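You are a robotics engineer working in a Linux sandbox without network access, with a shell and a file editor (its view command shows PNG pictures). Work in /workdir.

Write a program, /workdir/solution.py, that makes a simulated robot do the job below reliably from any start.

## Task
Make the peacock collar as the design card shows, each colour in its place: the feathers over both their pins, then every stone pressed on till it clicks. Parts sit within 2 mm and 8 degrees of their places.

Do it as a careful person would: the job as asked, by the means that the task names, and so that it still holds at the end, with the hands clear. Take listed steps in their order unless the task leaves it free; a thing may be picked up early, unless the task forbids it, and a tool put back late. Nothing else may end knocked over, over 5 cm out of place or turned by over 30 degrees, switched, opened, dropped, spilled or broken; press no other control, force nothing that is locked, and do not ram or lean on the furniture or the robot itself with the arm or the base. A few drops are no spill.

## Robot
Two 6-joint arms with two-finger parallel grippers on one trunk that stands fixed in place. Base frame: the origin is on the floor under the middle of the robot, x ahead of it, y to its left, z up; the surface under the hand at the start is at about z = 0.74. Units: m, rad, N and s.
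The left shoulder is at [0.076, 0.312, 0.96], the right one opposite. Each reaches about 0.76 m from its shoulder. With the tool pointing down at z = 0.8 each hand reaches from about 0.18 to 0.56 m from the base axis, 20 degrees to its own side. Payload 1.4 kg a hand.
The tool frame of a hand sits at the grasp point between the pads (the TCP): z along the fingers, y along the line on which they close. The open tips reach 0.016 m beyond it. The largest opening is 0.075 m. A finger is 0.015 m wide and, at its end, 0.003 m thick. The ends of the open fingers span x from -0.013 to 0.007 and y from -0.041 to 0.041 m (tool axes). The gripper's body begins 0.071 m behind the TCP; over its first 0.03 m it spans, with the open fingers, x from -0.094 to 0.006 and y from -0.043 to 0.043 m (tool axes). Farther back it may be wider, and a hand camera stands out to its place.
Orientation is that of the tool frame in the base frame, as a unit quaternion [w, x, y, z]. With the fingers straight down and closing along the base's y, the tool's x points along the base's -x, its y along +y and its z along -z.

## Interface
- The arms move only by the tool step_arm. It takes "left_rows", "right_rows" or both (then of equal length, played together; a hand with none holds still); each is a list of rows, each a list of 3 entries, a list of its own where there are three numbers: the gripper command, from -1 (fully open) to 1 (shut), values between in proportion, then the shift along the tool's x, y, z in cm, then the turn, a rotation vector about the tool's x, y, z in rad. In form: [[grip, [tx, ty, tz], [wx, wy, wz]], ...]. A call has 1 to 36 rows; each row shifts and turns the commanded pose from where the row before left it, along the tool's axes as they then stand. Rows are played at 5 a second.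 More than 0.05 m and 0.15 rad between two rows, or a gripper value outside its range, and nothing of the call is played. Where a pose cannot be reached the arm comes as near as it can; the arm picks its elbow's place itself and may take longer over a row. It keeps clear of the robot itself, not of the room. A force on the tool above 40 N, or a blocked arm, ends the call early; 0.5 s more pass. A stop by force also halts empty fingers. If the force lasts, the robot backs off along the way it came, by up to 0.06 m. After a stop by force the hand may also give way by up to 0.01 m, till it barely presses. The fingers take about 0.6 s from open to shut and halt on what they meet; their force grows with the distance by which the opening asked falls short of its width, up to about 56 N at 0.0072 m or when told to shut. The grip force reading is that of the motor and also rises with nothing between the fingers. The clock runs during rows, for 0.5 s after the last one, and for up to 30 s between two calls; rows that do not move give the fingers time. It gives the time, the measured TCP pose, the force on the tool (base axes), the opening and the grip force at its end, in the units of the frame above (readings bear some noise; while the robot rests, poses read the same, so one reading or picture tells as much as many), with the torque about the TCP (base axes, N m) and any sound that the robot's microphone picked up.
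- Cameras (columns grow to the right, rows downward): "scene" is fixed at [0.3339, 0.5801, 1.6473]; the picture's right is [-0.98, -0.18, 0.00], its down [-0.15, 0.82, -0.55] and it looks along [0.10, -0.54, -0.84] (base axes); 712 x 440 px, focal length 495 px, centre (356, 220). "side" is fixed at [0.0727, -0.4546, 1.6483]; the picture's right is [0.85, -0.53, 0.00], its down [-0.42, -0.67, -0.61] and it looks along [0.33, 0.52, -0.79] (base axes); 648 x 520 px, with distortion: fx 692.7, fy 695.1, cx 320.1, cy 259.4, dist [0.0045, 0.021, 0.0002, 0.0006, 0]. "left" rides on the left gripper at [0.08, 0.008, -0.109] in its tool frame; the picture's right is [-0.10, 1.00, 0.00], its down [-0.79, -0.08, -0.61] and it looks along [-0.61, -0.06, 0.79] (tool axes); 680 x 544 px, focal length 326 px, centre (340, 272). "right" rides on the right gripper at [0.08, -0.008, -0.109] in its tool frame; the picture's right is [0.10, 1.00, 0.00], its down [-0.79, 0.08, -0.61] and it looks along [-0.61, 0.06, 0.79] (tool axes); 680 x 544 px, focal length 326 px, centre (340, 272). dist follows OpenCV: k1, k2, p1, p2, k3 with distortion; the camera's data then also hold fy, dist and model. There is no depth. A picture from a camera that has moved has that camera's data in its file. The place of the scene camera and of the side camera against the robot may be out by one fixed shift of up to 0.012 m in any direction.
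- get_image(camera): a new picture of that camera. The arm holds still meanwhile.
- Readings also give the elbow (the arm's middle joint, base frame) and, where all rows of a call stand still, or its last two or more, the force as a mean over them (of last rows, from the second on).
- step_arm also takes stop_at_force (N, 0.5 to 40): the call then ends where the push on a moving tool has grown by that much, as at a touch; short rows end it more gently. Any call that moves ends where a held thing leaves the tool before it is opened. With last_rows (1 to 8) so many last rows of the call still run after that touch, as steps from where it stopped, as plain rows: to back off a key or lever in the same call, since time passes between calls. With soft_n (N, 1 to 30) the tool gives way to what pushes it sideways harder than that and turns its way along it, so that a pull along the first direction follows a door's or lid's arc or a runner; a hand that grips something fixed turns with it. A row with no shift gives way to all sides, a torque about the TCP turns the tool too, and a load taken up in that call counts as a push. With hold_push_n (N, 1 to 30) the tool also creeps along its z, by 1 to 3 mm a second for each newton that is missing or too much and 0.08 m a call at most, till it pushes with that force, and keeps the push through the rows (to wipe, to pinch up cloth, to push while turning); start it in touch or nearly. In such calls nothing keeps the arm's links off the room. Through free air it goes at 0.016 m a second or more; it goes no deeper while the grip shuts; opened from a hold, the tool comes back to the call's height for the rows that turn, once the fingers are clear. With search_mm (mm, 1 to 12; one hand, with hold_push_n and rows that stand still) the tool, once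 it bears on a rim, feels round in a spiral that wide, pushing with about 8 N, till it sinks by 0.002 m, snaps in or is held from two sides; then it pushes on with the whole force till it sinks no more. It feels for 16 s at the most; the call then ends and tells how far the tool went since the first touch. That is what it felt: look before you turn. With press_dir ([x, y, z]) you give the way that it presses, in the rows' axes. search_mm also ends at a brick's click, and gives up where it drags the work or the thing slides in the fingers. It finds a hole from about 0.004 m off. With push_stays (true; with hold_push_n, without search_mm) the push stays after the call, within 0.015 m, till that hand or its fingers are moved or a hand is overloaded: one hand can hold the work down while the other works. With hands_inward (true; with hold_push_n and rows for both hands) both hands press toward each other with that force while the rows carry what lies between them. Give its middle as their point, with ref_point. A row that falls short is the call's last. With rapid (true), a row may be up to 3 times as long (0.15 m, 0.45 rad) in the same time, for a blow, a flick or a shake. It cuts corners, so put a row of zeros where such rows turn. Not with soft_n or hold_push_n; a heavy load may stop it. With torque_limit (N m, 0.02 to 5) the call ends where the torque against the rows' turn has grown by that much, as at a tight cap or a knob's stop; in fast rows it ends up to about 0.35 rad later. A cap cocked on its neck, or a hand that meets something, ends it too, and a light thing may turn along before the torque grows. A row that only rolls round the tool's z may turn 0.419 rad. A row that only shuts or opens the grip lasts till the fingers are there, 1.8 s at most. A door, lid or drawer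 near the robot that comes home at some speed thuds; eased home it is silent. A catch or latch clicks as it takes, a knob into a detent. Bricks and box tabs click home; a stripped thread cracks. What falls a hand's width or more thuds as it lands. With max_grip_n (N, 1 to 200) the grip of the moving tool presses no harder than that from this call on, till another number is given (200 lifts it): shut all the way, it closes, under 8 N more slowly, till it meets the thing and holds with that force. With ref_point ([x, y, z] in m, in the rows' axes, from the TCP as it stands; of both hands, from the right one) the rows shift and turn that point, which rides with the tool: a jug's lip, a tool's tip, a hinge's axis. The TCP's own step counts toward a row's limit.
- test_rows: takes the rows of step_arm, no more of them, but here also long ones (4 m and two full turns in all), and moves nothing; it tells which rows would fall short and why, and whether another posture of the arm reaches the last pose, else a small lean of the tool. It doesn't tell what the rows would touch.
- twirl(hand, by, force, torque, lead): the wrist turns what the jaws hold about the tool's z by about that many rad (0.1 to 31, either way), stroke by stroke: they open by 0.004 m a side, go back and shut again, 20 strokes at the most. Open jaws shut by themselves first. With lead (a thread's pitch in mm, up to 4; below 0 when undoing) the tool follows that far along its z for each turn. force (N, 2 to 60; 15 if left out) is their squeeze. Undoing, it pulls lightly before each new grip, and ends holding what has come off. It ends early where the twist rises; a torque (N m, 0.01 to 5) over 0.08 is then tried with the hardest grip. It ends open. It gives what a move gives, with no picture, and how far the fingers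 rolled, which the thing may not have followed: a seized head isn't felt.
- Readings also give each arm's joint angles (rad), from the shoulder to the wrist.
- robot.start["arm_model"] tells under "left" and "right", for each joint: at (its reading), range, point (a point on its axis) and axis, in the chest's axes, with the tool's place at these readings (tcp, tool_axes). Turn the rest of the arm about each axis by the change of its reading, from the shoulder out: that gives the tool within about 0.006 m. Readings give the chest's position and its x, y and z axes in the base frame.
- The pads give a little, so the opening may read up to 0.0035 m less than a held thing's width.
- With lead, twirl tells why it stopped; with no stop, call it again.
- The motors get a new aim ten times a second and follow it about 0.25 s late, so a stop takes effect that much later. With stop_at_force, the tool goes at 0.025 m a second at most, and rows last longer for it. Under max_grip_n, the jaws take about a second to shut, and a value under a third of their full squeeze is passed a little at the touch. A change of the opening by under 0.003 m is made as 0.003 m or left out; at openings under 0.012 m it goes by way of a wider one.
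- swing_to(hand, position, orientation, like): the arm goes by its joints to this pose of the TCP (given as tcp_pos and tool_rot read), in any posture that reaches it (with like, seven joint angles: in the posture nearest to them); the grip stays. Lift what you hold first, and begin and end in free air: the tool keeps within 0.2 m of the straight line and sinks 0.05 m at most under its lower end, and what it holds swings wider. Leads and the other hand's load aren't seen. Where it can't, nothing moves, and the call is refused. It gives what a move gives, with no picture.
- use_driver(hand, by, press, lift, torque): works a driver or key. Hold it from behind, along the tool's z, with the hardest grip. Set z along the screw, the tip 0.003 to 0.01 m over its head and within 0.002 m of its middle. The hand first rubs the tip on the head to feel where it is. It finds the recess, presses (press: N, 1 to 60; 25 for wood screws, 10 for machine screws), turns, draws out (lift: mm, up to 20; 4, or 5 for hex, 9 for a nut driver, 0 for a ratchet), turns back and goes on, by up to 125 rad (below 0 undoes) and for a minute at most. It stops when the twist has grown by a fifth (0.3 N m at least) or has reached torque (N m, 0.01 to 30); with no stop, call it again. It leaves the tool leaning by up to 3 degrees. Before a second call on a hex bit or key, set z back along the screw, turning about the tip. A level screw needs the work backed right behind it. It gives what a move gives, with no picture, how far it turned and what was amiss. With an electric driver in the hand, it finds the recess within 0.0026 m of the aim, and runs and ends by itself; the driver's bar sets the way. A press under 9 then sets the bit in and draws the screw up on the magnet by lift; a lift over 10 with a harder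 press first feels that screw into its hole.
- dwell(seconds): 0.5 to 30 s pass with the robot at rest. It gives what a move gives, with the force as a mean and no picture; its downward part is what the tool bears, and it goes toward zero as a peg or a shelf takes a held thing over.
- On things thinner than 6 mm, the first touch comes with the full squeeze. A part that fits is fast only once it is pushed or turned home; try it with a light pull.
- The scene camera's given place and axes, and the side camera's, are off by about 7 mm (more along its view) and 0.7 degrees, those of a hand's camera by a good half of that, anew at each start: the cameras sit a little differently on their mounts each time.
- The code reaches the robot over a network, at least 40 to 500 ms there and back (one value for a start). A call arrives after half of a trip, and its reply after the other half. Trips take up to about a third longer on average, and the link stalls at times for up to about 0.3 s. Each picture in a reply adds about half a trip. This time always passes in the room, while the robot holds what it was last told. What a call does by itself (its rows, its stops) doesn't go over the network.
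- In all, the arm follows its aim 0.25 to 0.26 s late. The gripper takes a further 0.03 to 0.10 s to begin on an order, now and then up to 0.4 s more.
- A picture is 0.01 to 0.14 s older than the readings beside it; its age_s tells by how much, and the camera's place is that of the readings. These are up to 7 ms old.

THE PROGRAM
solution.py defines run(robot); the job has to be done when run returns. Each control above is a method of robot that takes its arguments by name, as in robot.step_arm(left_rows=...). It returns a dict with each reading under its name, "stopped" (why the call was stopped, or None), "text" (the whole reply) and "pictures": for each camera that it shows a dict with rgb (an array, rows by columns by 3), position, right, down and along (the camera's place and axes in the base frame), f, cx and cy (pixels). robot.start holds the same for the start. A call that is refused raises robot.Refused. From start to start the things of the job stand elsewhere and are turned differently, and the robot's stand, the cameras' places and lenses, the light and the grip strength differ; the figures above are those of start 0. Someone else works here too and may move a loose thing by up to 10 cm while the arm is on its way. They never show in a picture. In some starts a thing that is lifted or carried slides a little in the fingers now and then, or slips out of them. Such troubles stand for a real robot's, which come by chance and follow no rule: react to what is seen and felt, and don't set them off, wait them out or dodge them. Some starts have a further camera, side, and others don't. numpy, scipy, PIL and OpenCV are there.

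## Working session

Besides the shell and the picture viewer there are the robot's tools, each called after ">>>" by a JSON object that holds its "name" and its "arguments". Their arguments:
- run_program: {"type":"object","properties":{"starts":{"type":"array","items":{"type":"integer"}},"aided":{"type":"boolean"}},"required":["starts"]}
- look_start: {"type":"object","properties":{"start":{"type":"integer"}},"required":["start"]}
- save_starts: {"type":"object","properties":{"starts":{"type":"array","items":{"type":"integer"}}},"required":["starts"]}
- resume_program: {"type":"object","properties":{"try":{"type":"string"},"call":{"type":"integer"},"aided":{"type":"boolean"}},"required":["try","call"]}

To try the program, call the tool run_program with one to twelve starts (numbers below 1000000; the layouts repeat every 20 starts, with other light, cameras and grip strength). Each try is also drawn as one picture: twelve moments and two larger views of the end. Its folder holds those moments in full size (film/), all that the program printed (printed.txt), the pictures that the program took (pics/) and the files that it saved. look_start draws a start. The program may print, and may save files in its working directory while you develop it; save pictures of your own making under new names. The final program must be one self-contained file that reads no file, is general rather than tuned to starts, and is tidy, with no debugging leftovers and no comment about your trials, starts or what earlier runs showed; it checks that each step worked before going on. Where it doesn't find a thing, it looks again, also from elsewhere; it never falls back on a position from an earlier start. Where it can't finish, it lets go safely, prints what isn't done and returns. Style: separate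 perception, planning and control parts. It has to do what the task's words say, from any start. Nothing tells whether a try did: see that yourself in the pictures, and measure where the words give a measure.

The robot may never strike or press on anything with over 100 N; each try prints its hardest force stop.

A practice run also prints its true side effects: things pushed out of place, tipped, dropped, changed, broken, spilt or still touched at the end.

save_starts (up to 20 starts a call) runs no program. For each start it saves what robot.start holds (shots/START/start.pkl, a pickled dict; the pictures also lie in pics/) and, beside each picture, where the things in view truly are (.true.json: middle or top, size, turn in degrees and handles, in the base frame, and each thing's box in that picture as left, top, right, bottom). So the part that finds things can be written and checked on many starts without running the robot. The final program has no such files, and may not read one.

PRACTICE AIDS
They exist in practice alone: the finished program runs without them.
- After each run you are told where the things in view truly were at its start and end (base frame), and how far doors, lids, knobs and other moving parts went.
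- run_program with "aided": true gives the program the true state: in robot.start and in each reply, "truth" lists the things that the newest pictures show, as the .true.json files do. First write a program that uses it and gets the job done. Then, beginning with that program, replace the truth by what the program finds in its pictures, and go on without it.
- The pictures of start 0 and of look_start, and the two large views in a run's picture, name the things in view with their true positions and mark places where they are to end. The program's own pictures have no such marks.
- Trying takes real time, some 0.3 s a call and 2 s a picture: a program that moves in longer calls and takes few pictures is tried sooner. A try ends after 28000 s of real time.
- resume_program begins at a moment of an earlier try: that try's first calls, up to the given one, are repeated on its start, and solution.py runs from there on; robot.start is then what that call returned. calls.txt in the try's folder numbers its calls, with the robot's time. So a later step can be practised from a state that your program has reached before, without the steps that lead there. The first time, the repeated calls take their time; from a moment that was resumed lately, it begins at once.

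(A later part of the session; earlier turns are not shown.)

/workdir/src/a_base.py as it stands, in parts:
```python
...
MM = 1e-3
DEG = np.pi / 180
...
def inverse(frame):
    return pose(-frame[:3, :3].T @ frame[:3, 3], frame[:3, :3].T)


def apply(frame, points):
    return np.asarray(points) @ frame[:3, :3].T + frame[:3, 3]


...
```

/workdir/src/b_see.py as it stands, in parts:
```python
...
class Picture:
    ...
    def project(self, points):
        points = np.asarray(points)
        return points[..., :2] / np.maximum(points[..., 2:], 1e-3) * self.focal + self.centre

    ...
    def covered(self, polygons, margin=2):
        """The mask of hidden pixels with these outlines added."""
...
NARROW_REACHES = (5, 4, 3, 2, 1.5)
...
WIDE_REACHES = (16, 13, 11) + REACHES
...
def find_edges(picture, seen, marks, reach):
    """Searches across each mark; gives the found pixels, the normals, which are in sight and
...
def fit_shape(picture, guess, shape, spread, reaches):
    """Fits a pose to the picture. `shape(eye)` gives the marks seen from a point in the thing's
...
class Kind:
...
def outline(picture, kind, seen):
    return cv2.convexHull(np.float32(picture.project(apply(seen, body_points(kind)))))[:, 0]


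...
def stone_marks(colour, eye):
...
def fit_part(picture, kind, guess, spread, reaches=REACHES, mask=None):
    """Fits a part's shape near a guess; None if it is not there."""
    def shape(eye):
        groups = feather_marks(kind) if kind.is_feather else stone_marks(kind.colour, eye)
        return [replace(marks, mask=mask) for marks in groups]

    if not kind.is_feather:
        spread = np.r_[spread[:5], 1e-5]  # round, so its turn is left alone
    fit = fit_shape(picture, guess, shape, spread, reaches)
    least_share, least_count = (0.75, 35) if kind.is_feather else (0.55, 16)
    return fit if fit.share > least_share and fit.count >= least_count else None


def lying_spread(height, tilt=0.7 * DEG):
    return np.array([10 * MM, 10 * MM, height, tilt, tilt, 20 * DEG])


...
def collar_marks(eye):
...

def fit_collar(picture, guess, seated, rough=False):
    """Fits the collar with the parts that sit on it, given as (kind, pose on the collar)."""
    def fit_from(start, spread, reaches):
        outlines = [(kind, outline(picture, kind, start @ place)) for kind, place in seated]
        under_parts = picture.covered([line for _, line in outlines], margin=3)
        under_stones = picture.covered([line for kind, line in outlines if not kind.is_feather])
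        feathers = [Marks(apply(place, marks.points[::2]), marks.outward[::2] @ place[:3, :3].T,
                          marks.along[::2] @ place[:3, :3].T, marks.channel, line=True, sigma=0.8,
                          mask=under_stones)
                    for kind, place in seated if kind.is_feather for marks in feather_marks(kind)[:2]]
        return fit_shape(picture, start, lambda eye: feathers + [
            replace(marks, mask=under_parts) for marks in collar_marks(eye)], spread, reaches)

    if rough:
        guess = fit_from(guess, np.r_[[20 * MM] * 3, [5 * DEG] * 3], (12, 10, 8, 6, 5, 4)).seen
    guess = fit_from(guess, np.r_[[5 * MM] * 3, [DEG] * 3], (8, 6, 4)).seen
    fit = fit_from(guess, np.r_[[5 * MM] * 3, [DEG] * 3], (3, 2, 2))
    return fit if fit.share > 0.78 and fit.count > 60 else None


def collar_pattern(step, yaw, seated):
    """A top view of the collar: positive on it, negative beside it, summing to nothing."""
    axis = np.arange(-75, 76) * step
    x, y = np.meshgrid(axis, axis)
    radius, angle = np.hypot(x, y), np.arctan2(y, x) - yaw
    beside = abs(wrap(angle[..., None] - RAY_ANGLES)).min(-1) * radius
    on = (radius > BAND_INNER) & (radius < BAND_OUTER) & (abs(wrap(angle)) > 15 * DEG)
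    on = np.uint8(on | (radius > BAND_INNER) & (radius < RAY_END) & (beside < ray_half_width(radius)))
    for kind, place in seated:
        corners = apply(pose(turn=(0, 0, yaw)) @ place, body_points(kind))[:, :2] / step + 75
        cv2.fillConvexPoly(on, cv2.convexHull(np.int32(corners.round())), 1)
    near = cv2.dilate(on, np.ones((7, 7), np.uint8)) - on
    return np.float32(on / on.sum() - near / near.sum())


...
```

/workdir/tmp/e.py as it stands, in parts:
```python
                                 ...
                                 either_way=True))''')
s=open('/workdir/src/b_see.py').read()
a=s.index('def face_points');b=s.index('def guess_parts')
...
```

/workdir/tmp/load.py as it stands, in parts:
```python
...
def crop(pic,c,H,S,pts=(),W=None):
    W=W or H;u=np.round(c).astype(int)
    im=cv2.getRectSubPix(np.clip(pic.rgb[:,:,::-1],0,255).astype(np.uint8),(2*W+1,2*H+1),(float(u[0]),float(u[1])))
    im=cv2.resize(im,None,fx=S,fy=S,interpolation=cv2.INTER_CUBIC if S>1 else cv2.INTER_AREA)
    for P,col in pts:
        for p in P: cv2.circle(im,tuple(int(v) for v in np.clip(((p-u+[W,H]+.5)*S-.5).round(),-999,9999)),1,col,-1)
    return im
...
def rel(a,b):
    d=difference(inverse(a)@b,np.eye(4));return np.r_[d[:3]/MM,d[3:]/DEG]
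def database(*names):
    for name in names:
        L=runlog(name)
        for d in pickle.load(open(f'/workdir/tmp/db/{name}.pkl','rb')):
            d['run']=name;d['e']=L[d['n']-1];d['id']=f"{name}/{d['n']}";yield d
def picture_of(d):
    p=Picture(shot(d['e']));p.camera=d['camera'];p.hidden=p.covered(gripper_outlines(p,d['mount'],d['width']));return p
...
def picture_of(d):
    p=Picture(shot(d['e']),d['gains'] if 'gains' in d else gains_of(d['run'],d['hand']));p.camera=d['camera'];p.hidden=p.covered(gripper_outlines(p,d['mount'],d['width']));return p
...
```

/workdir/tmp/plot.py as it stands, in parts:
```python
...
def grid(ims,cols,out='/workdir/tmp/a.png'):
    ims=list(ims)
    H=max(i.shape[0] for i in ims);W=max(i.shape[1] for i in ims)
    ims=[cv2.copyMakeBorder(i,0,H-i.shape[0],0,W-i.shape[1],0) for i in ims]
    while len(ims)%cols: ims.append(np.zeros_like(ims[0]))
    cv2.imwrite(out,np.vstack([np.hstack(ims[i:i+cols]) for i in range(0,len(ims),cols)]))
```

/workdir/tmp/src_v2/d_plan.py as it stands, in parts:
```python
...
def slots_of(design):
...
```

```bash
cd /workdir && cat tmp/show2.py; ls runs/019_start28 runs/019_start28/pics | head -80; sed -n 275,300p runs/019_start28/notes.txt | cut -c1-200; cat src/c_model.py
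```

```text
exec(open('/workdir/tmp/load.py').read())
# show2.py "run:start/n,n run:start/n" [scale cx cy H W cols]
a=[float(x) for x in sys.argv[2:]]
S,cx,cy,H,W,cols=a+[4,345,235,55,60,3][len(a):]
ims=[]
for g in sys.argv[1].split():
    r,ns=g.split('/');L=runlog(r)
    for n in map(int,ns.split(',')):
        e=L[n-1];im=crop(Picture(shot(e)),(cx if e['h']=='left' else 680-cx,cy),int(H),S,W=int(W));im=(255*(im/255.)**0.8).astype(np.uint8);cv2.putText(im,f'{r}/{n}',(3,16),0,0.5,(0,255,255),1);ims.append(im)
grid(ims,int(cols))
runs/019_start28:
calls.txt
film
film.png
log.pkl
notes.txt
pics
printed.txt
solution.py
start.pkl

runs/019_start28/pics:
000_left.json
000_left.png
000_right.json
000_right.png
000_scene.json
000_scene.png
000_side.json
000_side.png
004_right.json
004_right.png
006_right.json
006_right.png
009_right.json
009_right.png
011_right.json
011_right.png
014_right.json
014_right.png
016_right.json
016_right.png
019_right.json
019_right.png
023_left.json
023_left.png
025_left.json
025_left.png
028_left.json
028_left.png
030_left.json
030_left.png
033_left.json
033_left.png
035_left.json
035_left.png
038_left.json
038_left.png
040_left.json
040_left.png
046_left.json
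046_left.png
049_left.json
049_left.png
055_left.json
055_left.png
057_left.json
057_left.png
062_left.json
062_left.png
067_right.json
067_right.png
070_right.json
070_right.png
076_right.json
076_right.png
078_right.json
078_right.png
084_right.json
084_right.png
086_right.json
086_right.png
091_right.json
091_right.png
096_left.json
096_left.png
098_left.json
098_left.png
105_left.json
105_left.png
[178]   move left dq [ 1.2  2.5 -3.5 11.7  3.5  2.2] dx [-1.4  1.3  0. ] lag [  3.8 -16.7   4.9 -10.1   9.9   8.1] F 1.4
[180]   move left dq [-0.1  4.5  0.5 13.7 -0.1  1.9] dx [-2.6  2.2 -2.6] lag [  3.6 -17.2   5.4 -11.1   9.5   7.8] F 1.3
[182]   move left dq [ 0.6  1.7  5.1  9.4 -8.1 -2.2] dx [-3.3  1.9 -2.6] lag [  3.7 -17.9   5.3 -12.1   9.5   7.6] F 2.4
[184]   move left dq [ -1.4  -5.7   4.1 -15.9  -1.5   7.1] dx [ 2.1 -1.8  3. ] lag [  3.6  13.6   4.7 -13.1  10.5   7.9] F 1.3
[188]   move left dq [-3.9  6.5  1.3 -9.2 -2.2 -0.3] dx [ 0.8  1.7 -1.9] lag [  3.6  13.6   4.7 -13.1  10.5   7.9] F 1.1


# ---- where the hand truly is -------------------------------------------------------------

SHOULDER, ELBOW = 1, 2  # their places among the six joints


class Chain:
    """An arm's six joints as the robot's own model gives them."""
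    JOINTS = [0, 1, 3, 4, 5, 6]

    def __init__(self, start, hand):
        model = start["arm_model"][hand]
        chest = pose(start["chest position"], nearest_rotation(np.transpose(start["chest axes"])))
        self.start, self.limits, points, axes = (
            np.array(model[key])[self.JOINTS] for key in ("at", "range", "point", "axis"))
        self.points, self.axes = apply(chest, points), unit(axes) @ chest[:3, :3].T
        self.tool = chest @ pose(model["tcp"], nearest_rotation(np.transpose(model["tool_axes"])))

    def forward(self, angles):
        """The tool's pose, and how it shifts and turns with each joint."""
        frame, axes, points = np.eye(4), [], []
        for point, axis, turn in zip(self.points, self.axes, angles - self.start):
            axes.append(frame[:3, :3] @ axis)
            points.append(apply(frame, point))
            turned = rotation(axis * turn)
            frame = frame @ pose(point - turned @ point, turned)
        frame = frame @ self.tool
        return frame, np.c_[np.cross(axes, frame[:3, 3] - np.array(points)), axes].T


class Calibration:
    """Learns from the hand camera how an arm differs from its readings: a Kalman filter over the
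    joints' offsets and sag, the camera's mount, the collar's place, and the play that is new in
    each picture."""
    OFFSET, SAG, MOUNT, COLLAR = slice(0, 6), slice(6, 12), slice(12, 18), slice(18, 22)
    PLAY, SHIFT = slice(22, 28), slice(28, 31)
    SPREAD = np.r_[[0.03] * 6, [0.05] * 6, [0.7 * MM] * 3, [0.3 * DEG] * 3, 0.1, 0.1, 2 * MM, 1,
                   [0.0015] * 6, [0.4 * MM] * 3]
    DRIFT = np.r_[[0.0002] * 6, [0] * 12, 0.3 * MM, 0.3 * MM, 0, 0.002, [0] * 9]
    HAND_MASS_AT = np.array([-0.044, 0, -0.12])

    def __init__(self, chain, mount):
        self.chain, self.mount = chain, mount
        self.state = np.zeros(len(self.SPREAD))
        self.state[self.COLLAR][2] = COLLAR_Z
        self.covariance = np.diag(self.SPREAD ** 2)

    @property
    def collar(self):
        return self._collar(self.state)

    @property
    def rest_height(self):
        return self.state[self.COLLAR][2] + REST_Z - COLLAR_Z

    def _collar(self, state):
        return level_pose(state[self.COLLAR][:3], state[self.COLLAR][3])

    def _tool(self, angles, state):
        frame, slopes = self.chain.forward(angles)
        load = slopes[2] + np.cross(slopes[3:].T, frame[:3, :3] @ self.HAND_MASS_AT)[:, 2]
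        frame, slopes = self.chain.forward(
            angles + state[self.OFFSET] + state[self.PLAY] - state[self.SAG] * load)
        mount = pose(state[self.MOUNT][:3], state[self.MOUNT][3:])
        return shifted(frame @ mount, state[self.SHIFT]), slopes

    def tool(self, angles):
        return self._tool(angles, self.state)[0]

    def solve(self, target, near, margin=0.04):
        """The readings at which the tool truly is at this pose; None if out of reach."""
        angles = np.array(near)
        low, high = self.chain.limits.T
        for _ in range(30):
            frame, slopes = self._tool(angles, self.state)
            step = np.linalg.solve(slopes, difference(target, frame))
            angles += step * min(1, 0.4 / max(abs(step).max(), 1e-9))
            angles[ELBOW] = max(angles[ELBOW], 0.42)  # keeps it bent the same way
            if abs(step).max() < 1e-4:
                return angles if np.all((angles > low + margin) & (angles < high - margin)) else None
        return None

    def _forget(self, indices, values):
        self.state[indices] = values
        self.covariance[indices] = self.covariance[:, indices] = 0
        self.covariance[indices, indices] = self.SPREAD[indices] ** 2

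    def restart_collar(self, collar):
        """Takes the collar to be somewhere near this pose, whatever was known before."""
        self._forget(self.COLLAR.start + np.array([0, 1, 3]), (*collar[:2, 3], yaw_of(collar)))

    def learn(self, angles, collar, resting):
        """Takes in one picture: the collar's fit, and (kind, fit) of parts that lie on rests."""
        def doubt(fit, shift, turn):
            return (4 * np.linalg.inv(fit.information + 1e-3 * np.eye(6))
                    + np.diag([shift ** 2] * 3 + [turn ** 2] * 3))

        def misses(state):
            camera = self._tool(angles, state)[0] @ self.mount
            rows = [difference(inverse(self._collar(state)) @ camera @ collar.seen,
                               np.eye(4))] if collar else []
            for _, fit in resting:
                part = camera @ fit.seen
                rows.append([part[2, 3] - state[self.COLLAR][2] - REST_Z + COLLAR_Z, *part[2, 1::-1]])
            return np.concatenate(rows)

        doubts = [doubt(collar, 0.1 * MM, 0.05 * DEG)] if collar else []
        for kind, fit in resting:
            least = (0.4 * MM, 0.2 * DEG) if kind.is_feather else (1.2 * MM, 1)
            doubts.append(np.diag(np.diag(doubt(fit, *least))[2:5]))
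        if not doubts:
            return
        self._forget(np.arange(self.PLAY.start, self.SHIFT.stop), 0)
        prior, covariance = self.state, self.covariance + np.diag(self.DRIFT ** 2)
        for _ in range(4):
            here = misses(self.state)
            slopes = np.transpose([(misses(self.state + step) - here) / 1e-6
                                   for step in 1e-6 * np.eye(len(prior))])
            gain = covariance @ slopes.T @ np.linalg.inv(
                slopes @ covariance @ slopes.T + block_diag(*doubts))
            before, self.state = self.state, prior - gain @ (here + slopes @ (prior - self.state))
            if abs(self.state - before).max() < 0.005:
                break
        covariance = covariance - gain @ slopes @ covariance
        self.covariance = (covariance + covariance.T) / 2
```

```bash
cd /workdir && python3 tmp/show2.py "019:28/135,137,145,164,175,177" 0.8 340 272 272 340 3
```

```text
(no output)
```

View /workdir/tmp/a.png

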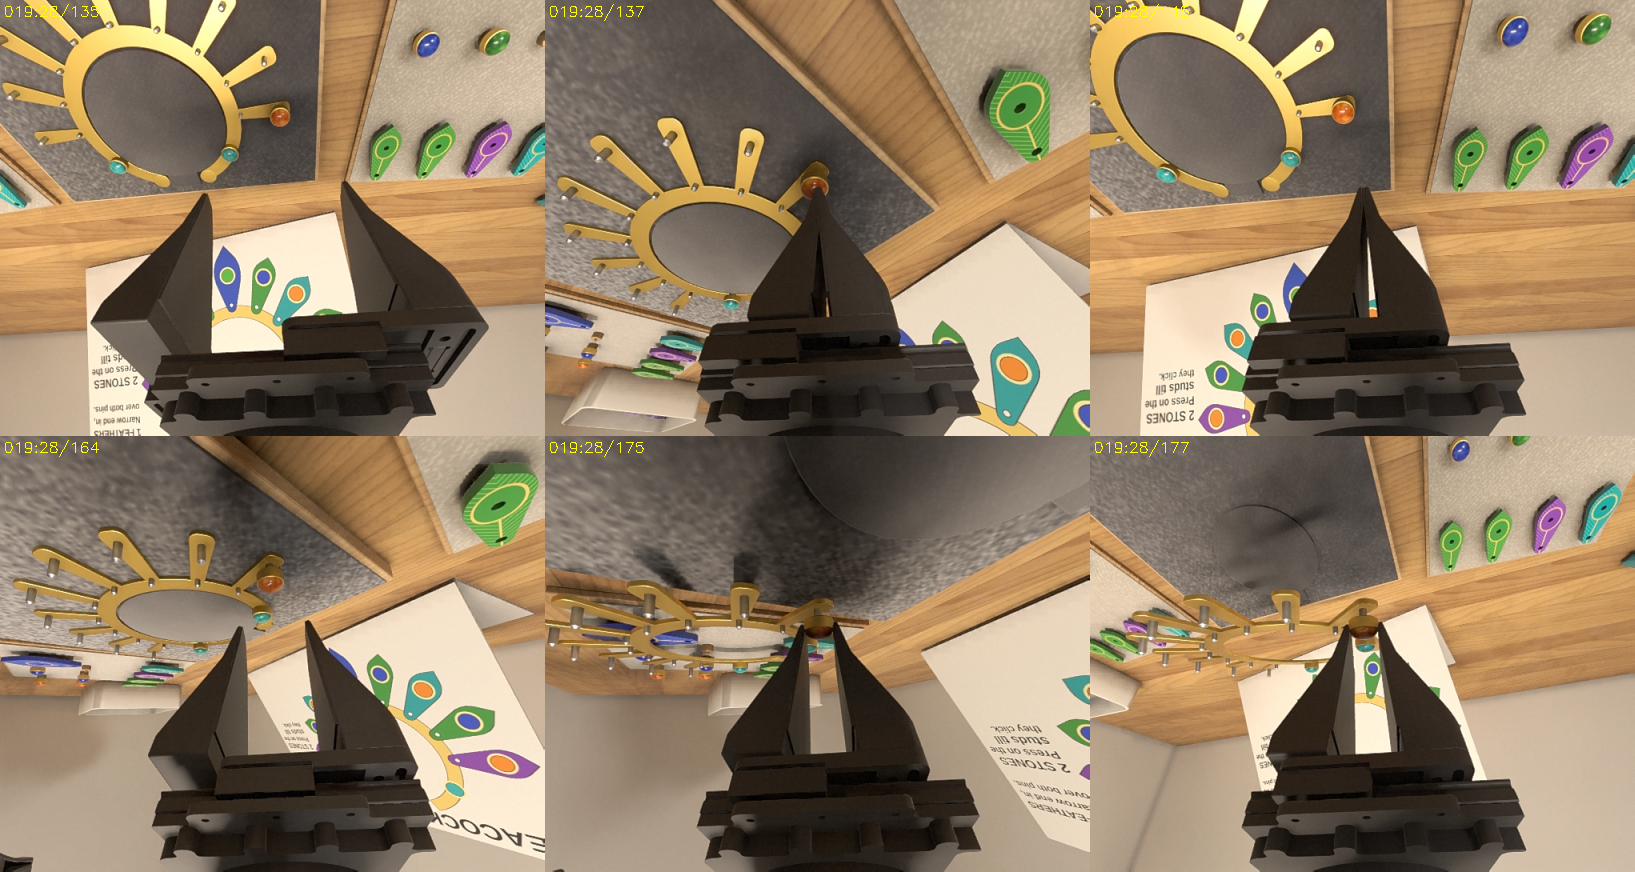

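```bash
cd /workdir && for s in 32 35; do echo "#### $s"; grep "==\|STOP\|INTERR\|press\|HEARD\|width\|->\|no collar\|sits\|PART-SLOT\|before grip\|found" runs/019_start$s/notes.txt | cut -c1-150 | head -75; done
```

```text
#### 32
[3] found collar right 0.9859154929577465 420 [549.2 -38.2 758.6   0.    0.    6.1] [ 96.7 100.7 102.6]
[18] found collar left 0.9876237623762376 399 [544.9 -54.9 758.2   0.    0.    1.4] [101.5 100.1  98.5]
[29] == right teal stone on the band's left stud try 1 from [ 520.4 -309.2  750. ]
[33]   before grip 1.0 59 [-1.9 -0.9  0.5] [ 1.8 -0.  -0.3 -0.2 -0.9  0. ]
[35]   width 0.0151 57.4 [ 2.2  0.  -0.4  0.   0.   0. ] pitch 0.55 elbow 1.904
[40]   PART-SLOT [ 2.9 -0.   0.8 -0.1 -3.7 -0.1] lead [0. 0.]
[45]   sits? teal stone on the band's left stud (np.float64(0.93), 55, array([ 3. , -0.3, -1.3, -0.2,  0.3,  0. ]))
[48]   press 12 [0.3, -0.3, 7.9] [ 0.  0. 10.  3. -5.  0.] [-3.5 -1.1 -3.5]
[49]   press 18 [1.8, 0.7, 16.3] [ 1.  0. 15.  5. -5.  0.] [-5.4 -1.5 -5.3]
[50]   press 24 [0.8, -0.1, 21.5] [-2.  3. 22.  5. -7.  2.] [-6.9 -4.  -9.2]
[51]   press 30 [3.3, -0.1, 25.6] [ 0. 19. 14. 14. -9.  3.] [-10.   -4.  -16.3]
[52] STOP stopped in row 3 (right hand): the arm was blocked (hand on something outside); the commanded pose is now the measured one time_s: 96.8
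[53] INTERRUPTED stopped in row 3 (right hand): the arm was blocked (hand on something outside); the commanded pose is now the measured one
[56]    -> False
[56] == right teal stone on the band's right stud try 1 from [582.3   2.6 752.1]
[60]   before grip 0.92 54 [-1.1 -1.3  6.9] [ 5.3 -0.3 -3.7 -2.8 -7.1 -0. ]
[62]   before grip 0.85 50 [ 0.7  0.9 -1. ] [-0.1 -1.   1.7  0.3  0.7  0. ]
[64]   before grip 0.73 43 [-1.1 -0.1  1.2] [ 1.4  0.9  0.3  0.6  0.4 -0. ]
[66]   before grip 0.97 57 [2.7 1.1 2. ] [-1.3  0.1  0.9  0.4  0.7  0. ]
[68]   before grip 0.95 56 [ 1.6  0.6 -0. ] [-1.8 -0.6 -0.6 -0.7  0.4  0. ]
[70]   width 0.0148 56.5 [-3.3  0.  -1.4  0.   0.   0. ] pitch 0.55 elbow 1.086
[75]   PART-SLOT [ 1.5 -0.7  2.1 -0.1 -1.7 -0.1] lead [0. 0.]
[80]   sits? teal stone on the band's right stud None
[82]   sits? teal stone on the band's right stud None
[84]   sits? teal stone on the band's right stud None
[86]   sits? teal stone on the band's right stud None
[86]    -> False
[87] == left purple feather on ray 1 try 1 from [550.  274.8 753.2]
[91]   before grip 1.0 92 [ 1.9 -0.4  7.8] [-0.4 -0.1 -0.2  0.1 -0.  -0.1]
[93]   before grip 0.99 91 [0.1 0.  5.8] [ 0.9 -0.2  0.8 -0.1 -0.2  0. ]
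[95]   before grip 1.0 92 [1.9 0.1 7.9] [-0.5  0.5 -0.1  0.2  0.1 -0. ]
[97]   before grip 1.0 92 [ 1.2 -0.1  7.1] [ 0.4 -0.6 -0.1  0.  -0.  -0.1]
[99]   before grip 1.0 92 [2.2 0.1 7.7] [-0.5 -0.2 -0.  -0.   0.1  0. ]
[101]   before grip 0.99 91 [ 1.4 -0.5  7.5] [ 0.3  0.1  0.1 -0.1 -0.1  0. ]
[102]    -> False
[102] == left orange stone on ray 1 try 1 from [463.1 263.8 753.4]
[106]   before grip 0.93 55 [0.7 1.1 5.6] [ 0.6 -0.6 -0.2 -0.2 -0.3 -0. ]
[108]   before grip 0.93 55 [0.5 0.  4.8] [ 1.  -0.1  0.2 -0.4 -0.2 -0. ]
[110]   before grip 0.95 56 [1.8 0.  4.7] [-0.6  0.2 -0.1  0.2 -0.3 -0. ]
[112]   before grip 0.98 58 [1.5 0.3 5.4] [ 0.2 -0.5  0.   0.2 -0.1  0. ]
[114]   before grip 0.92 54 [1.7 0.2 5.3] [-0.2  0.5 -0.3  0.1 -0.   0. ]
[116]   before grip 0.93 55 [1.3 0.2 5.6] [ 0.   0.1  0.   0.2 -0.1  0. ]
[117]    -> False
[118] == right purple feather on ray 9 try 1 from [ 604.3 -302.5  753.4]
[122]   before grip 1.0 92 [0.6 0.  0.2] [ 0.3  0.3  0.3 -0.1 -0.1 -0. ]
[124]   width 0.0256 56.5 [-1.2  0.  -1.3  0.   0.   0. ] pitch 0.4 elbow 1.087
[129]   PART-SLOT [-0.1 -0.5  0.5 -0.1 -0.1 -0.1] lead [0. 0.]
[132]    -> True
[132] == right orange stone on ray 9 try 1 from [ 518.3 -405.5  753. ]
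[136]   before grip 0.95 56 [-0.6 -0.4  0.5] [-0.2  0.9 -0.4 -0.2 -0.6  0. ]
[138]   width 0.0151 56.6 [ 1.2  0.  -0.4  0.   0.   0. ] pitch 0.25 elbow 1.398
[143]   PART-SLOT [ 0.2  0.3  1.2 -0.1 -0.8 -0.5] lead [0. 0.]
[148]   sits? orange stone on ray 9 (np.float64(0.98), 58, array([ 0.1, -2.5, -2.4, -0.7, -0.1, -0. ]))
[151]   press 12 [0.6, 0.0, 11.9] [ 0.  4.  2.  0. -3.  0.] [-1.4  0.1 -2.4]
[152]   HEARD snap
[152]   press 18 [1.4, -0.9, 17.8] [-2.  7.  6.  2. -2.  0.] [-3.2 -1.6 -4.9]
[155]    -> True
#### 35
[3] found collar right 0.9483568075117371 404 [502.  -10.3 758.7   0.    0.    2.4] [ 97.  103.5  99.5]
[18] found collar left 0.9859154929577465 420 [512.2 -11.4 759.    0.    0.    0.6] [101.6 102.8  95.6]
[29] == right teal stone on the band's left stud try 1 from [ 443.9 -268.6  748.7]
[33]   before grip 0.95 56 [-2.1 -0.5 -0.2] [ 1.1  0.3 -1.1 -0.  -0.5 -0. ]
[35]   before grip 0.97 57 [-2.7 -0.3 -1.5] [ 1.3 -0.6 -0.2 -0.1 -0.5  0. ]
[37]   before grip 1.0 59 [-1.5 -1.3 -0.2] [ 1.4  0.5  0.2 -0.1 -0.4 -0. ]
[39]   width 0.0151 53.9 [1.7 0.  0.3 0.  0.  0. ] pitch 0.55 elbow 2.272
[44]   PART-SLOT [ 1.1 -0.6  2.7 -0.2 -1.1 -0. ] lead [0. 0.]
[49]   sits? teal stone on the band's left stud None
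[51]   sits? teal stone on the band's left stud None
[53]   sits? teal stone on the band's left stud None
[55]   sits? teal stone on the band's left stud None
[55]    -> False
[56] == left teal stone on the band's right stud try 1 from [407.2 341.9 754.2]
[60]   before grip 0.98 58 [-3.  -0.7 -0.8] [ 1.2 -0.7 -0.5 -0.4 -0.7 -0. ]
[62]   before grip 1.0 59 [-1.2  1.  -1.6] [ 0.8 -0.3 -0.3 -0.1 -0.7 -0. ]
[64]   before grip 1.0 59 [-0.4 -0.2 -0.2] [-0.2  0.5 -0.  -0.  -0.4 -0. ]
[66]   width 0.0153 53.8 [0.6 0.  0.3 0.  0.  0. ] pitch 0.6 elbow 2.498
[71]   PART-SLOT [ 2.8 -0.   0.8  0.3 -1.   0.5] lead [0. 0.]
[76]   sits? teal stone on the band's right stud (np.float64(0.92), 54, array([-1.1,  0.2,  1.9, -0.1,  0.7, -0. ]))
[79]   press 12 [0.4, 0.3, 10.1] [ 0. -2. 12.  0.  0. -3.] [-2.3  1.9 -2.9]
[80]   press 18 [-1.6, 0.9, 16.0] [-3.  9. -7. 26.  1. -5.] [-3.   5.  -5.3]
[81]   HEARD snap
[81]   press 24 [-2.4, 0.4, 23.0] [-3.  9.  5. 22.  3. -7.] [-4.7  6.8 -8.9]
[84]    -> True
[84] == left purple feather on ray 1 try 1 from [523.3 312.3 755.1]
[88]   before grip 1.0 92 [-0.5 -0.1 -1.2] [-0.5 -0.  -0.3  0.1  0.1  0. ]
[90]   width 0.0256 54.2 [0.2 0.  0.3 0.  0.  0. ] pitch 0.25 elbow 1.44
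[95]   PART-SLOT [ 0.4 -0.3  0.3  0.  -0.   0. ] lead [0. 0.]
[98]    -> True
[98] == left orange stone on ray 1 try 1 from [440.8 295.9 753.7]
[102]   before grip 0.95 56 [-1.  -0.3  0.4] [ 0.9 -0.4 -0.3 -0.  -0.3 -0. ]
[104]   width 0.0151 54.2 [ 1.1  0.  -0.4  0.   0.   0. ] pitch 0.25 elbow 1.951
[109]   PART-SLOT [ 0.2  0.2  1.5 -0.  -0.1  0.5] lead [0. 0.]
[114]   sits? orange stone on ray 1 (np.float64(0.95), 56, array([-0.3,  1.9, -1.4,  0.5,  0.1,  0. ]))
[117]   press 12 [1.4, 0.4, 12.0] [-2.  0.  3.  0.  0.  0.] [-0.5  1.3 -0.8]
[118]   press 18 [0.6, -0.3, 17.1] [-2.  1.  5.  0.  1.  0.] [-1.1  1.8 -1.7]
[119]   HEARD snap
[119]   press 24 [-1.4, 0.0, 24.6] [-2.  7.  0.  5.  1. -2.] [-1.7  2.1 -3.4]
[122]    -> True
[123] == right purple feather on ray 9 try 1 from [ 530.5 -264.8  752.5]
[127]   before grip 1.0 92 [ 1.1 -0.2  2.2] [-1.1  0.5 -1.2 -0.2  0.2  0.1]
[129]   before grip 1.0 92 [-0.7 -0.4  1.7] [ 0.4 -0.2  0.1  0.  -0.2 -0.1]
[131]   before grip 1.0 92 [ 0.6 -0.   0.9] [-0.8  0.2 -0.3  0.1  0.2  0. ]
[133]   width 0.0256 54.0 [-0.2  0.  -0.4  0.   0.   0. ] pitch 0.1 elbow 1.086
[136]   no collar
[136]   no collar
[138] found collar right 0.9086294416243654 358 [502.6 -15.9 755.    0.    0.   -0.3] [ 96.9 103.2  99.9]
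[140]   no collar
[140]   no collar
[142] found collar right 0.9316455696202531 368 [502.9 -15.8 755.    0.    0.   -0.4] [ 96.5 103.7  99.8]
[144]   no collar
[144]   no collar
[146] found collar right 0.9238578680203046 364 [502.6 -15.7 754.8   0.    0.   -0.4] [ 96.4 104.1  99.6]
```

```bash
cd /workdir && sed -n '/right purple feather on ray 9/,$p' runs/019_start35/notes.txt | cut -c1-170 | head -40; python3 tmp/show2.py "019:35/49,136,138,140" 1 340 272 272 340 2
```

```text
[123] == right purple feather on ray 9 try 1 from [ 530.5 -264.8  752.5]
[124]   move right dq [ 2.2 -5.7  7.5 -9.1  0.5  1.1] dx [0.8 1.1 0.7] lag [  2.9  12.4   8.8 -11.7   6.7   7. ] F 2.1
[125]     green feather 1.0 92 [ 524.9 -370.2  751.8   -0.3   -0.    -1.8]
[125]     green feather 1.0 92 [ 526.6 -319.1  751.8   -0.2    0.1   -1.9]
[125]     teal feather 1.0 85 [ 530.5 -214.2  751.3   -0.1    0.1   -1.9]
[125]     purple feather 1.0 92 [ 528.6 -265.2  751.5   -0.2    0.    -2. ]
[126]   move right dq [ 0.9 -2.1 -0.1  0.9  0.2  1.4] dx [0.2 0.5 1. ] lag [  2.6  13.1   7.9 -10.7   6.7   6.9] F 0.9
[127]   before grip 1.0 92 [ 1.1 -0.2  2.2] [-1.1  0.5 -1.2 -0.2  0.2  0.1]
[128]   move right dq [ -1.9 -13.7  18.4 -12.3  -3.3  -3.6] dx [-0.3 -0.5  1.8] lag [  2.5  13.3   7.9 -10.8   6.6   6.7] F 0.6
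[129]   before grip 1.0 92 [-0.7 -0.4  1.7] [ 0.4 -0.2  0.1  0.  -0.2 -0.1]
[130]   move right dq [ 0.5 -5.   7.1 -5.4  0.4 -1.6] dx [-0.1  0.1  0.6] lag [  2.5  13.3   7.9 -10.8   6.6   6.7] F 1.3
[131]   before grip 1.0 92 [ 0.6 -0.   0.9] [-0.8  0.2 -0.3  0.1  0.2  0. ]
[133]   width 0.0256 54.0 [-0.2  0.  -0.4  0.   0.   0. ] pitch 0.1 elbow 1.086
[135]   move right dq [ -0.2   3.2 -13.8   7.7  -2.5   4.2] dx [1.4 1.1 1.8] lag [  2.5  13.3   7.9 -10.8   6.6   6.7] F 0.9
[136]   held (1.0, 92, array([-0.1, -0. ,  0. , -0.1,  0.5,  0.1])) (1.0, 92, array([-0.2, -0. ,  0.1, -0.1,  0.5,  0.1]))
[136]   no collar
[136]   no collar
[137]   move right dq [-1.9 -1.9  1.3  3.7 -1.  -2.1] dx [-0.4 -1.4  0.3] lag [  2.5 -14.    8.9 -11.7   6.9   6.2] F 1.6
[138] found collar right 0.9086294416243654 358 [502.6 -15.9 755.    0.    0.   -0.3] [ 96.9 103.2  99.9]
[139]   move right dq [-2.2 -0.8  1.1 -4.1 -0.7 -2.4] dx [ 1.1 -0.6  0. ] lag [  2.8  12.9   8.8 -12.2   7.1   6.5] F 0.8
[140]   held (1.0, 92, array([ 0.1, -0. , -0.2, -0.1, -0.1,  0. ])) (1.0, 92, array([ 0.2, -0. , -0.3, -0.1, -0.2,  0. ]))
[140]   no collar
[140]   no collar
[141]   move right dq [-2.8  1.7  2.2  1.9 -2.9 -2.1] dx [-0.2 -1.3 -1.3] lag [  3.  -13.7   8.6 -11.7   7.2   6.8] F 1.5
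[142] found collar right 0.9316455696202531 368 [502.9 -15.8 755.    0.    0.   -0.4] [ 96.5 103.7  99.8]
[143]   move right dq [-1.  -1.7  3.  -3.5 -7.5  0.1] dx [-0.2  0.8 -0.1] lag [  3.4  13.    8.3 -11.9   7.5   7. ] F 0.5
[144]   held (1.0, 92, array([ 0. , -0. , -0.1,  0. , -0. , -0. ])) (1.0, 92, array([ 0.1, -0. , -0.1,  0. , -0.1, -0. ]))
[144]   no collar
[144]   no collar
[145]   move right dq [ 0.2  2.1 -5.2  2.1 -2.8  0. ] dx [0.1 0.9 0.5] lag [  3.5 -13.9   8.  -11.5   8.5   7. ] F 1.8
[146] found collar right 0.9238578680203046 364 [502.6 -15.7 754.8   0.    0.   -0.4] [ 96.4 104.1  99.6]
[147]   move right dq [ 2.1  2.5 -6.1  7.4  0.4 -1.9] dx [-0.4  0.8  0.4] lag [  3.5  13.2   8.6 -11.8   8.8   7. ] F 0.9
[151]   move right dq [ 2.2 12.7 -7.3 -1.8  2.3  2.4] dx [ 1.8 -1.5 -1.1] lag [  3.5  13.2   8.6 -11.8   8.8   7. ] F 1.7
```

View /workdir/tmp/a.png

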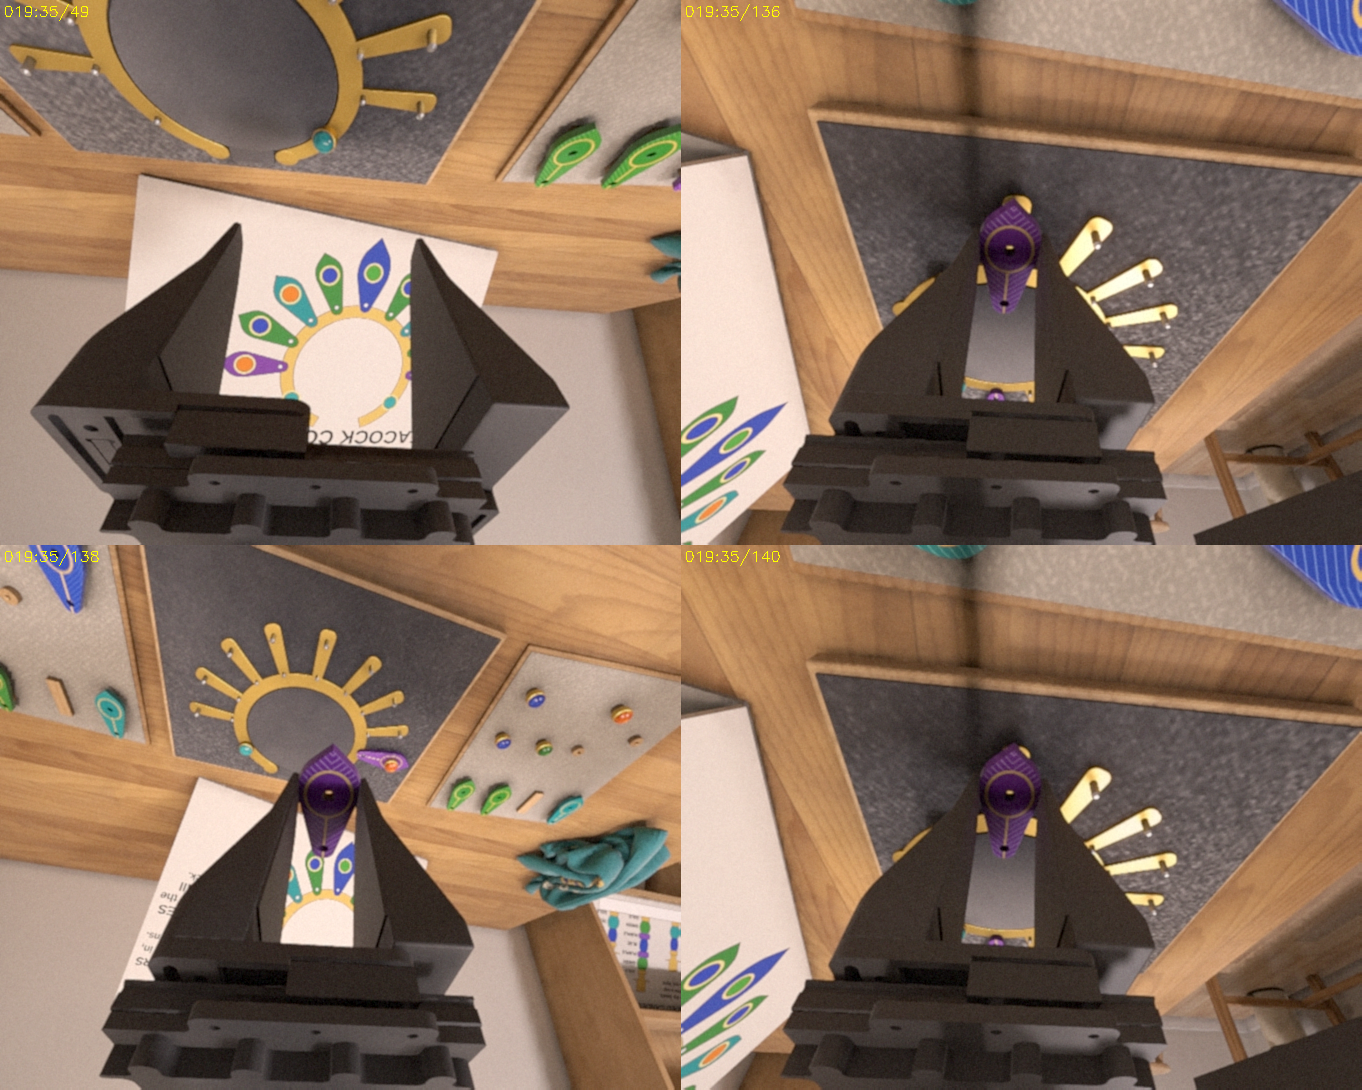

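```bash
cd /workdir && cat tmp/load.py; cat tmp/dev.py; cat build.sh; cat tmp/replay2.py
```

```text
import sys,glob,pickle,os;sys.path.insert(0,'/workdir/tmp')
for _f in sorted(glob.glob('/workdir/src/[a-e]_*.py')): exec(compile(open(_f).read(),_f,'exec'))
from plot import panel,grid
np.set_printoptions(suppress=True,linewidth=200,precision=2)
def crop(pic,c,H,S,pts=(),W=None):
    W=W or H;u=np.round(c).astype(int)
    im=cv2.getRectSubPix(np.clip(pic.rgb[:,:,::-1],0,255).astype(np.uint8),(2*W+1,2*H+1),(float(u[0]),float(u[1])))
    im=cv2.resize(im,None,fx=S,fy=S,interpolation=cv2.INTER_CUBIC if S>1 else cv2.INTER_AREA)
    for P,col in pts:
        for p in P: cv2.circle(im,tuple(int(v) for v in np.clip(((p-u+[W,H]+.5)*S-.5).round(),-999,9999)),1,col,-1)
    return im
import json
def note(*a): pass
def runlog(run):
    """log entries with pictures attached and the latest readings"""
    d=glob.glob(f'/workdir/runs/{run}_*' if ':' not in run else '/workdir/runs/'+run.replace(':','_start'))[0];L=pickle.load(open(d+'/log.pkl','rb'))
    fs=sorted([f for f in glob.glob(d+'/pics/*.png') if not os.path.basename(f).startswith('000_')],key=lambda f:int(os.path.basename(f).split('_')[0]));k=0;last=None
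    for i,e in enumerate(L):
        e['n']=i+1
        if e['name']=='get_image':
            e['h']=e['args']['camera'];e['file']=fs[k] if k<len(fs) else None;k+=1;e['last']=last
        elif 'left_tcp_pos' in e['r']: last=e['r']
    return L
def shot(e): return dict(e['pic'][e['h']],rgb=cv2.imread(e['file'])[:,:,::-1])
def rel(a,b):
    d=difference(inverse(a)@b,np.eye(4));return np.r_[d[:3]/MM,d[3:]/DEG]
def database(*names):
    for name in names:
        L=runlog(name)
        for d in pickle.load(open(f'/workdir/tmp/db/{name}.pkl','rb')):
            d['run']=name;d['e']=L[d['n']-1];d['id']=f"{name}/{d['n']}";yield d
def picture_of(d):
    p=Picture(shot(d['e']));p.camera=d['camera'];p.hidden=p.covered(gripper_outlines(p,d['mount'],d['width']));return p
ALL='011:3 012:0 012:1 012:2 012:4 012:5 016:21'.split()
def label(im,t): cv2.putText(im,t,(3,14),0,0.45,(0,255,255),1);return im
def bright(im): return (255*(im/255.)**0.6).astype(np.uint8)
_G={}
def gains_of(run,hand):
    if (run,hand) not in _G:
        s=[]
        for d in database(run):
            c=[c for c in d['collars'] if c['seen'] is not None]
            if d['hand']==hand and c and len(s)<3:
                p=Picture(shot(d['e']));s.append(p.board_colour(c[0]['seen']))
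        s=np.sum(s,0);g=np.array([1.07,1,0.95])/s;_G[run,hand]=g/g.mean()
    return _G[run,hand]
def picture_of(d):
    p=Picture(shot(d['e']),d['gains'] if 'gains' in d else gains_of(d['run'],d['hand']));p.camera=d['camera'];p.hidden=p.covered(gripper_outlines(p,d['mount'],d['width']));return p
R18=['018:%d'%s for s in range(26,38)]


# ---- dev ----
import pickle as _pickle, time as _time, traceback as _tb
np.set_printoptions(suppress=True, linewidth=200, precision=1)
_LOG = []
_F = None
def note(*a):
    global _F
    if _F is None: _F = open('notes.txt', 'w')
    print('[%d]' % len(_LOG), *a, file=_F, flush=True)
def keep(**k): _LOG[-1].setdefault('keep', {}).update(k)
class _Proxy:
    def __init__(s, r): s._r = r; s.start = r.start; s.Refused = r.Refused
    def __getattr__(s, n):
        f = getattr(s._r, n)
        def call(**k):
            r = f(**k); _LOG.append(dict(name=n, args=k, r={a: b for a, b in r.items() if a != 'pictures'}))
            if r.get('pictures'): _LOG[-1]['pic'] = {c: {a: b for a, b in p.items() if a != 'rgb'} for c, p in r['pictures'].items()}
            return r
        return call
_run = run
def run(robot):
    _pickle.dump(robot.start, open('start.pkl', 'wb'))
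    try: _run(_Proxy(robot))
    except Exception: note(_tb.format_exc()); print(_tb.format_exc()[-600:])
    finally: _pickle.dump(_LOG, open('log.pkl', 'wb'))
def rel(a, b):
    d = difference(inverse(a) @ b, np.eye(4)); return np.r_[d[:3] / MM, d[3:] / DEG]
#!/bin/bash
# build.sh [final | experiment file]
cd /workdir
if [ "$1" = final ]; then cat src/[a-f]_*.py | grep -v '# dev$' > solution.py
else cat src/[a-f]_*.py $1 tmp/dev.py > solution.py; fi
python3 -m py_compile solution.py; rm -rf __pycache__
# replay.py run:start -> tmp/db/<run>_<start>.pkl : the arguments of all fits of that run
import sys,pickle,glob,os,cv2,numpy as np
name=sys.argv[1];d='/workdir/runs/'+name.replace(':','_start');start=int(name.split(':')[1])
L=pickle.load(open(d+'/log.pkl','rb'))
fs=sorted([f for f in glob.glob(d+'/pics/*.png') if not os.path.basename(f).startswith('000_')],key=lambda f:int(os.path.basename(f).split('_')[0]))
class R:
    start=pickle.load(open(d+'/start.pkl','rb'));i=0;k=0
    class Refused(Exception):pass
    def __getattr__(s,n):
        def call(**k):
            e=L[s.i];s.i+=1;assert e['name']==n,(s.i,n,e['name'])
            r=dict(e['r'])
            if n=='get_image': h=k['camera'];r['pictures']={h:dict(e['pic'][h],rgb=cv2.imread(fs[s.k])[:,:,::-1].copy())};s.k+=1
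            return r
        return call
os.makedirs('/tmp/rp/'+name,exist_ok=True);os.chdir('/tmp/rp/'+name)
g={'__name__':'sol'};import types;m=types.ModuleType('sol');sys.modules['sol']=m;g=m.__dict__
exec(compile(open(d+'/solution.py').read(),'sol','exec'),g)
robot=R();DB=[];J=[]
init=g['Job'].__init__
def i2(s,r): init(s,r);J.append(s)
g['Job'].__init__=i2
look=g['Arm'].look
def l2(s):
    p=look(s);j=J[0];t=lambda k:k and (k.name,k.colour,k.large)
    DB.append(dict(n=robot.i,hand=s.hand,camera=p.camera.copy(),mount=s.calibration.mount,width=s.width,collar=s.calibration.collar,held=t(j.setter and j.setter.held and j.setter.held.kind),gains=s.gains.copy(),by=sys._getframe(1).f_code.co_name,
      filled=[i for i,x in enumerate(j.bench.slots) if x.filled],design=[t(x.kind) for x in j.bench.slots],fits=[],collars=[]));return p
g['Arm'].look=l2
fp=g['fit_part']
def f2(picture,kind,guess,spread,*a,**k):
    f=fp(picture,kind,guess,spread,*a,**k)
    DB[-1]['fits'].append(dict(by=' '.join(sys._getframe(i).f_code.co_name for i in (1,2,3)),kind=(kind.name,kind.colour,kind.large),guess=guess,spread=spread,seen=f and f.seen,share=f and f.share));return f
g['fit_part']=f2
fc=g['fit_collar']
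def c2(picture,guess,seated,rough=False):
    f=fc(picture,guess,seated,rough);DB[-1]['collars'].append(dict(guess=guess,rough=rough,seen=f and f.seen,share=f and f.share));return f
g['fit_collar']=c2
g['run'](robot)
os.makedirs('/workdir/tmp/db',exist_ok=True);pickle.dump(DB,open('/workdir/tmp/db/'+name+'.pkl','wb'));print(name,robot.i,len(L))
```

```bash
cd /workdir && python3 tmp/replay2.py 019:35 && python3 tmp/replay2.py 019:32 && cat > tmp/t41.py <<'E'
exec(open('/workdir/tmp/load.py').read())
ims=[]
for d in database('019:35'):
    if d['n'] in (49,51,53,55):
        p=picture_of(d)
        for f in d['fits']:
            k=Kind(*f['kind']);g=f['guess']
            for sp,re_ in ((f['spread'],NARROW_REACHES),(lying_spread(4*MM,12*DEG),WIDE_REACHES)):
                fit=fit_shape(p,g,lambda eye:stone_marks(k.colour,eye),np.r_[sp[:5],1e-5],re_)
                print(d['n'],round(fit.share,2),fit.count,rel(g,fit.seen))
            c=p.project(g[:3,3]);ims.append(crop(p,c,22,6,[(outline(p,k,g),(0,0,255))]))
    if d['n'] in (136,140,144):
        p=picture_of(d);k=Kind(*d['held'])
        f=d['fits'][0];p.hidden=p.covered([outline(p,k,f['seen'])],3)
        seated=[(s.kind,s.place) for i,s in enumerate(slots_of([Kind(*x) for x in d['design']])) if i in d['filled']]
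        src=open('/workdir/src/b_see.py').read()
        i=src.index('def fit_collar');j=src.index('def collar_pattern')
        exec(src[i:j].replace('return fit if fit.share > 0.78 and fit.count > 60 else None','return fit'))
        g=d['collars'][0]['guess'];fit=fit_collar(p,g,seated);print(d['n'],fit.share,fit.count,rel(g,fit.seen))
        pts=[];
        for m in collar_marks(inverse(fit.seen)[:3,3]):
            fo,no,ins,good=find_edges(p,fit.seen,m,2);px=p.project(apply(fit.seen,m.points));miss=abs(((fo-px)*no).sum(1))
            pts+=[(px[good&(miss<0.8)],(0,255,0)),(px[ins&~(good&(miss<0.8))],(0,0,255))]
        big=crop(p,(370,300),130,3.5,pts,W=170)
        if d['n']==136: cv2.imwrite('/workdir/tmp/b.png',big)
grid(ims,4)
E
python3 tmp/t41.py
```

```text
Stopped: the collar is not clear to see.
Not done: green feather on ray 2, teal feather on ray 3, green feather on ray 4, large blue feather on ray 5, green feather on ray 6, teal feather on ray 7, green feather on ray 8, purple feather on ray 9, blue stone on ray 2, orange stone on ray 3, blue stone on ray 4, green stone on ray 5, blue stone on ray 6, orange stone on ray 7, blue stone on ray 8, orange stone on ray 9, teal stone on the band's left stud
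019:35 151 151
Not done: purple feather on ray 1, green feather on ray 2, teal feather on ray 3, green feather on ray 4, large blue feather on ray 5, green feather on ray 6, teal feather on ray 7, green feather on ray 8, orange stone on ray 1, blue stone on ray 2, orange stone on ray 3, blue stone on ray 4, green stone on ray 5, blue stone on ray 6, orange stone on ray 7, blue stone on ray 8, teal stone on the band's left stud, teal stone on the band's right stud
019:32 156 156
49 0.27 16 [ 0.76 -0.43  0.19 -0.17 -0.03  0.  ]
49 0.97 57 [  4.69  -1.71  -2.87  16.63 -20.47  -0.  ]
51 0.39 23 [ 3.16  1.   -0.79  0.28  0.06 -0.  ]
51 0.81 48 [  0.37   0.32  -0.2   19.21 -16.11  -0.01]
53 0.31 18 [-1.34  0.95  0.22  0.18 -0.03 -0.  ]
53 0.86 51 [  3.21  -3.76   1.02  18.77 -20.59   0.  ]
55 0.25 15 [ 0.99 -0.08  0.38 -0.18 -0.12 -0.  ]
55 0.86 51 [  2.43  -1.77   0.02  16.36 -22.37   0.  ]
136 0.6111111111111112 77 [-0.53 -1.67 -1.34  0.03  0.52 -0.13]
140 0.7672413793103449 89 [-0.72 -1.15 -1.21 -0.05  0.53  0.12]
144 0.7355371900826446 89 [-1.95 -0.66 -1.81 -0.14  0.73  0.35]
```

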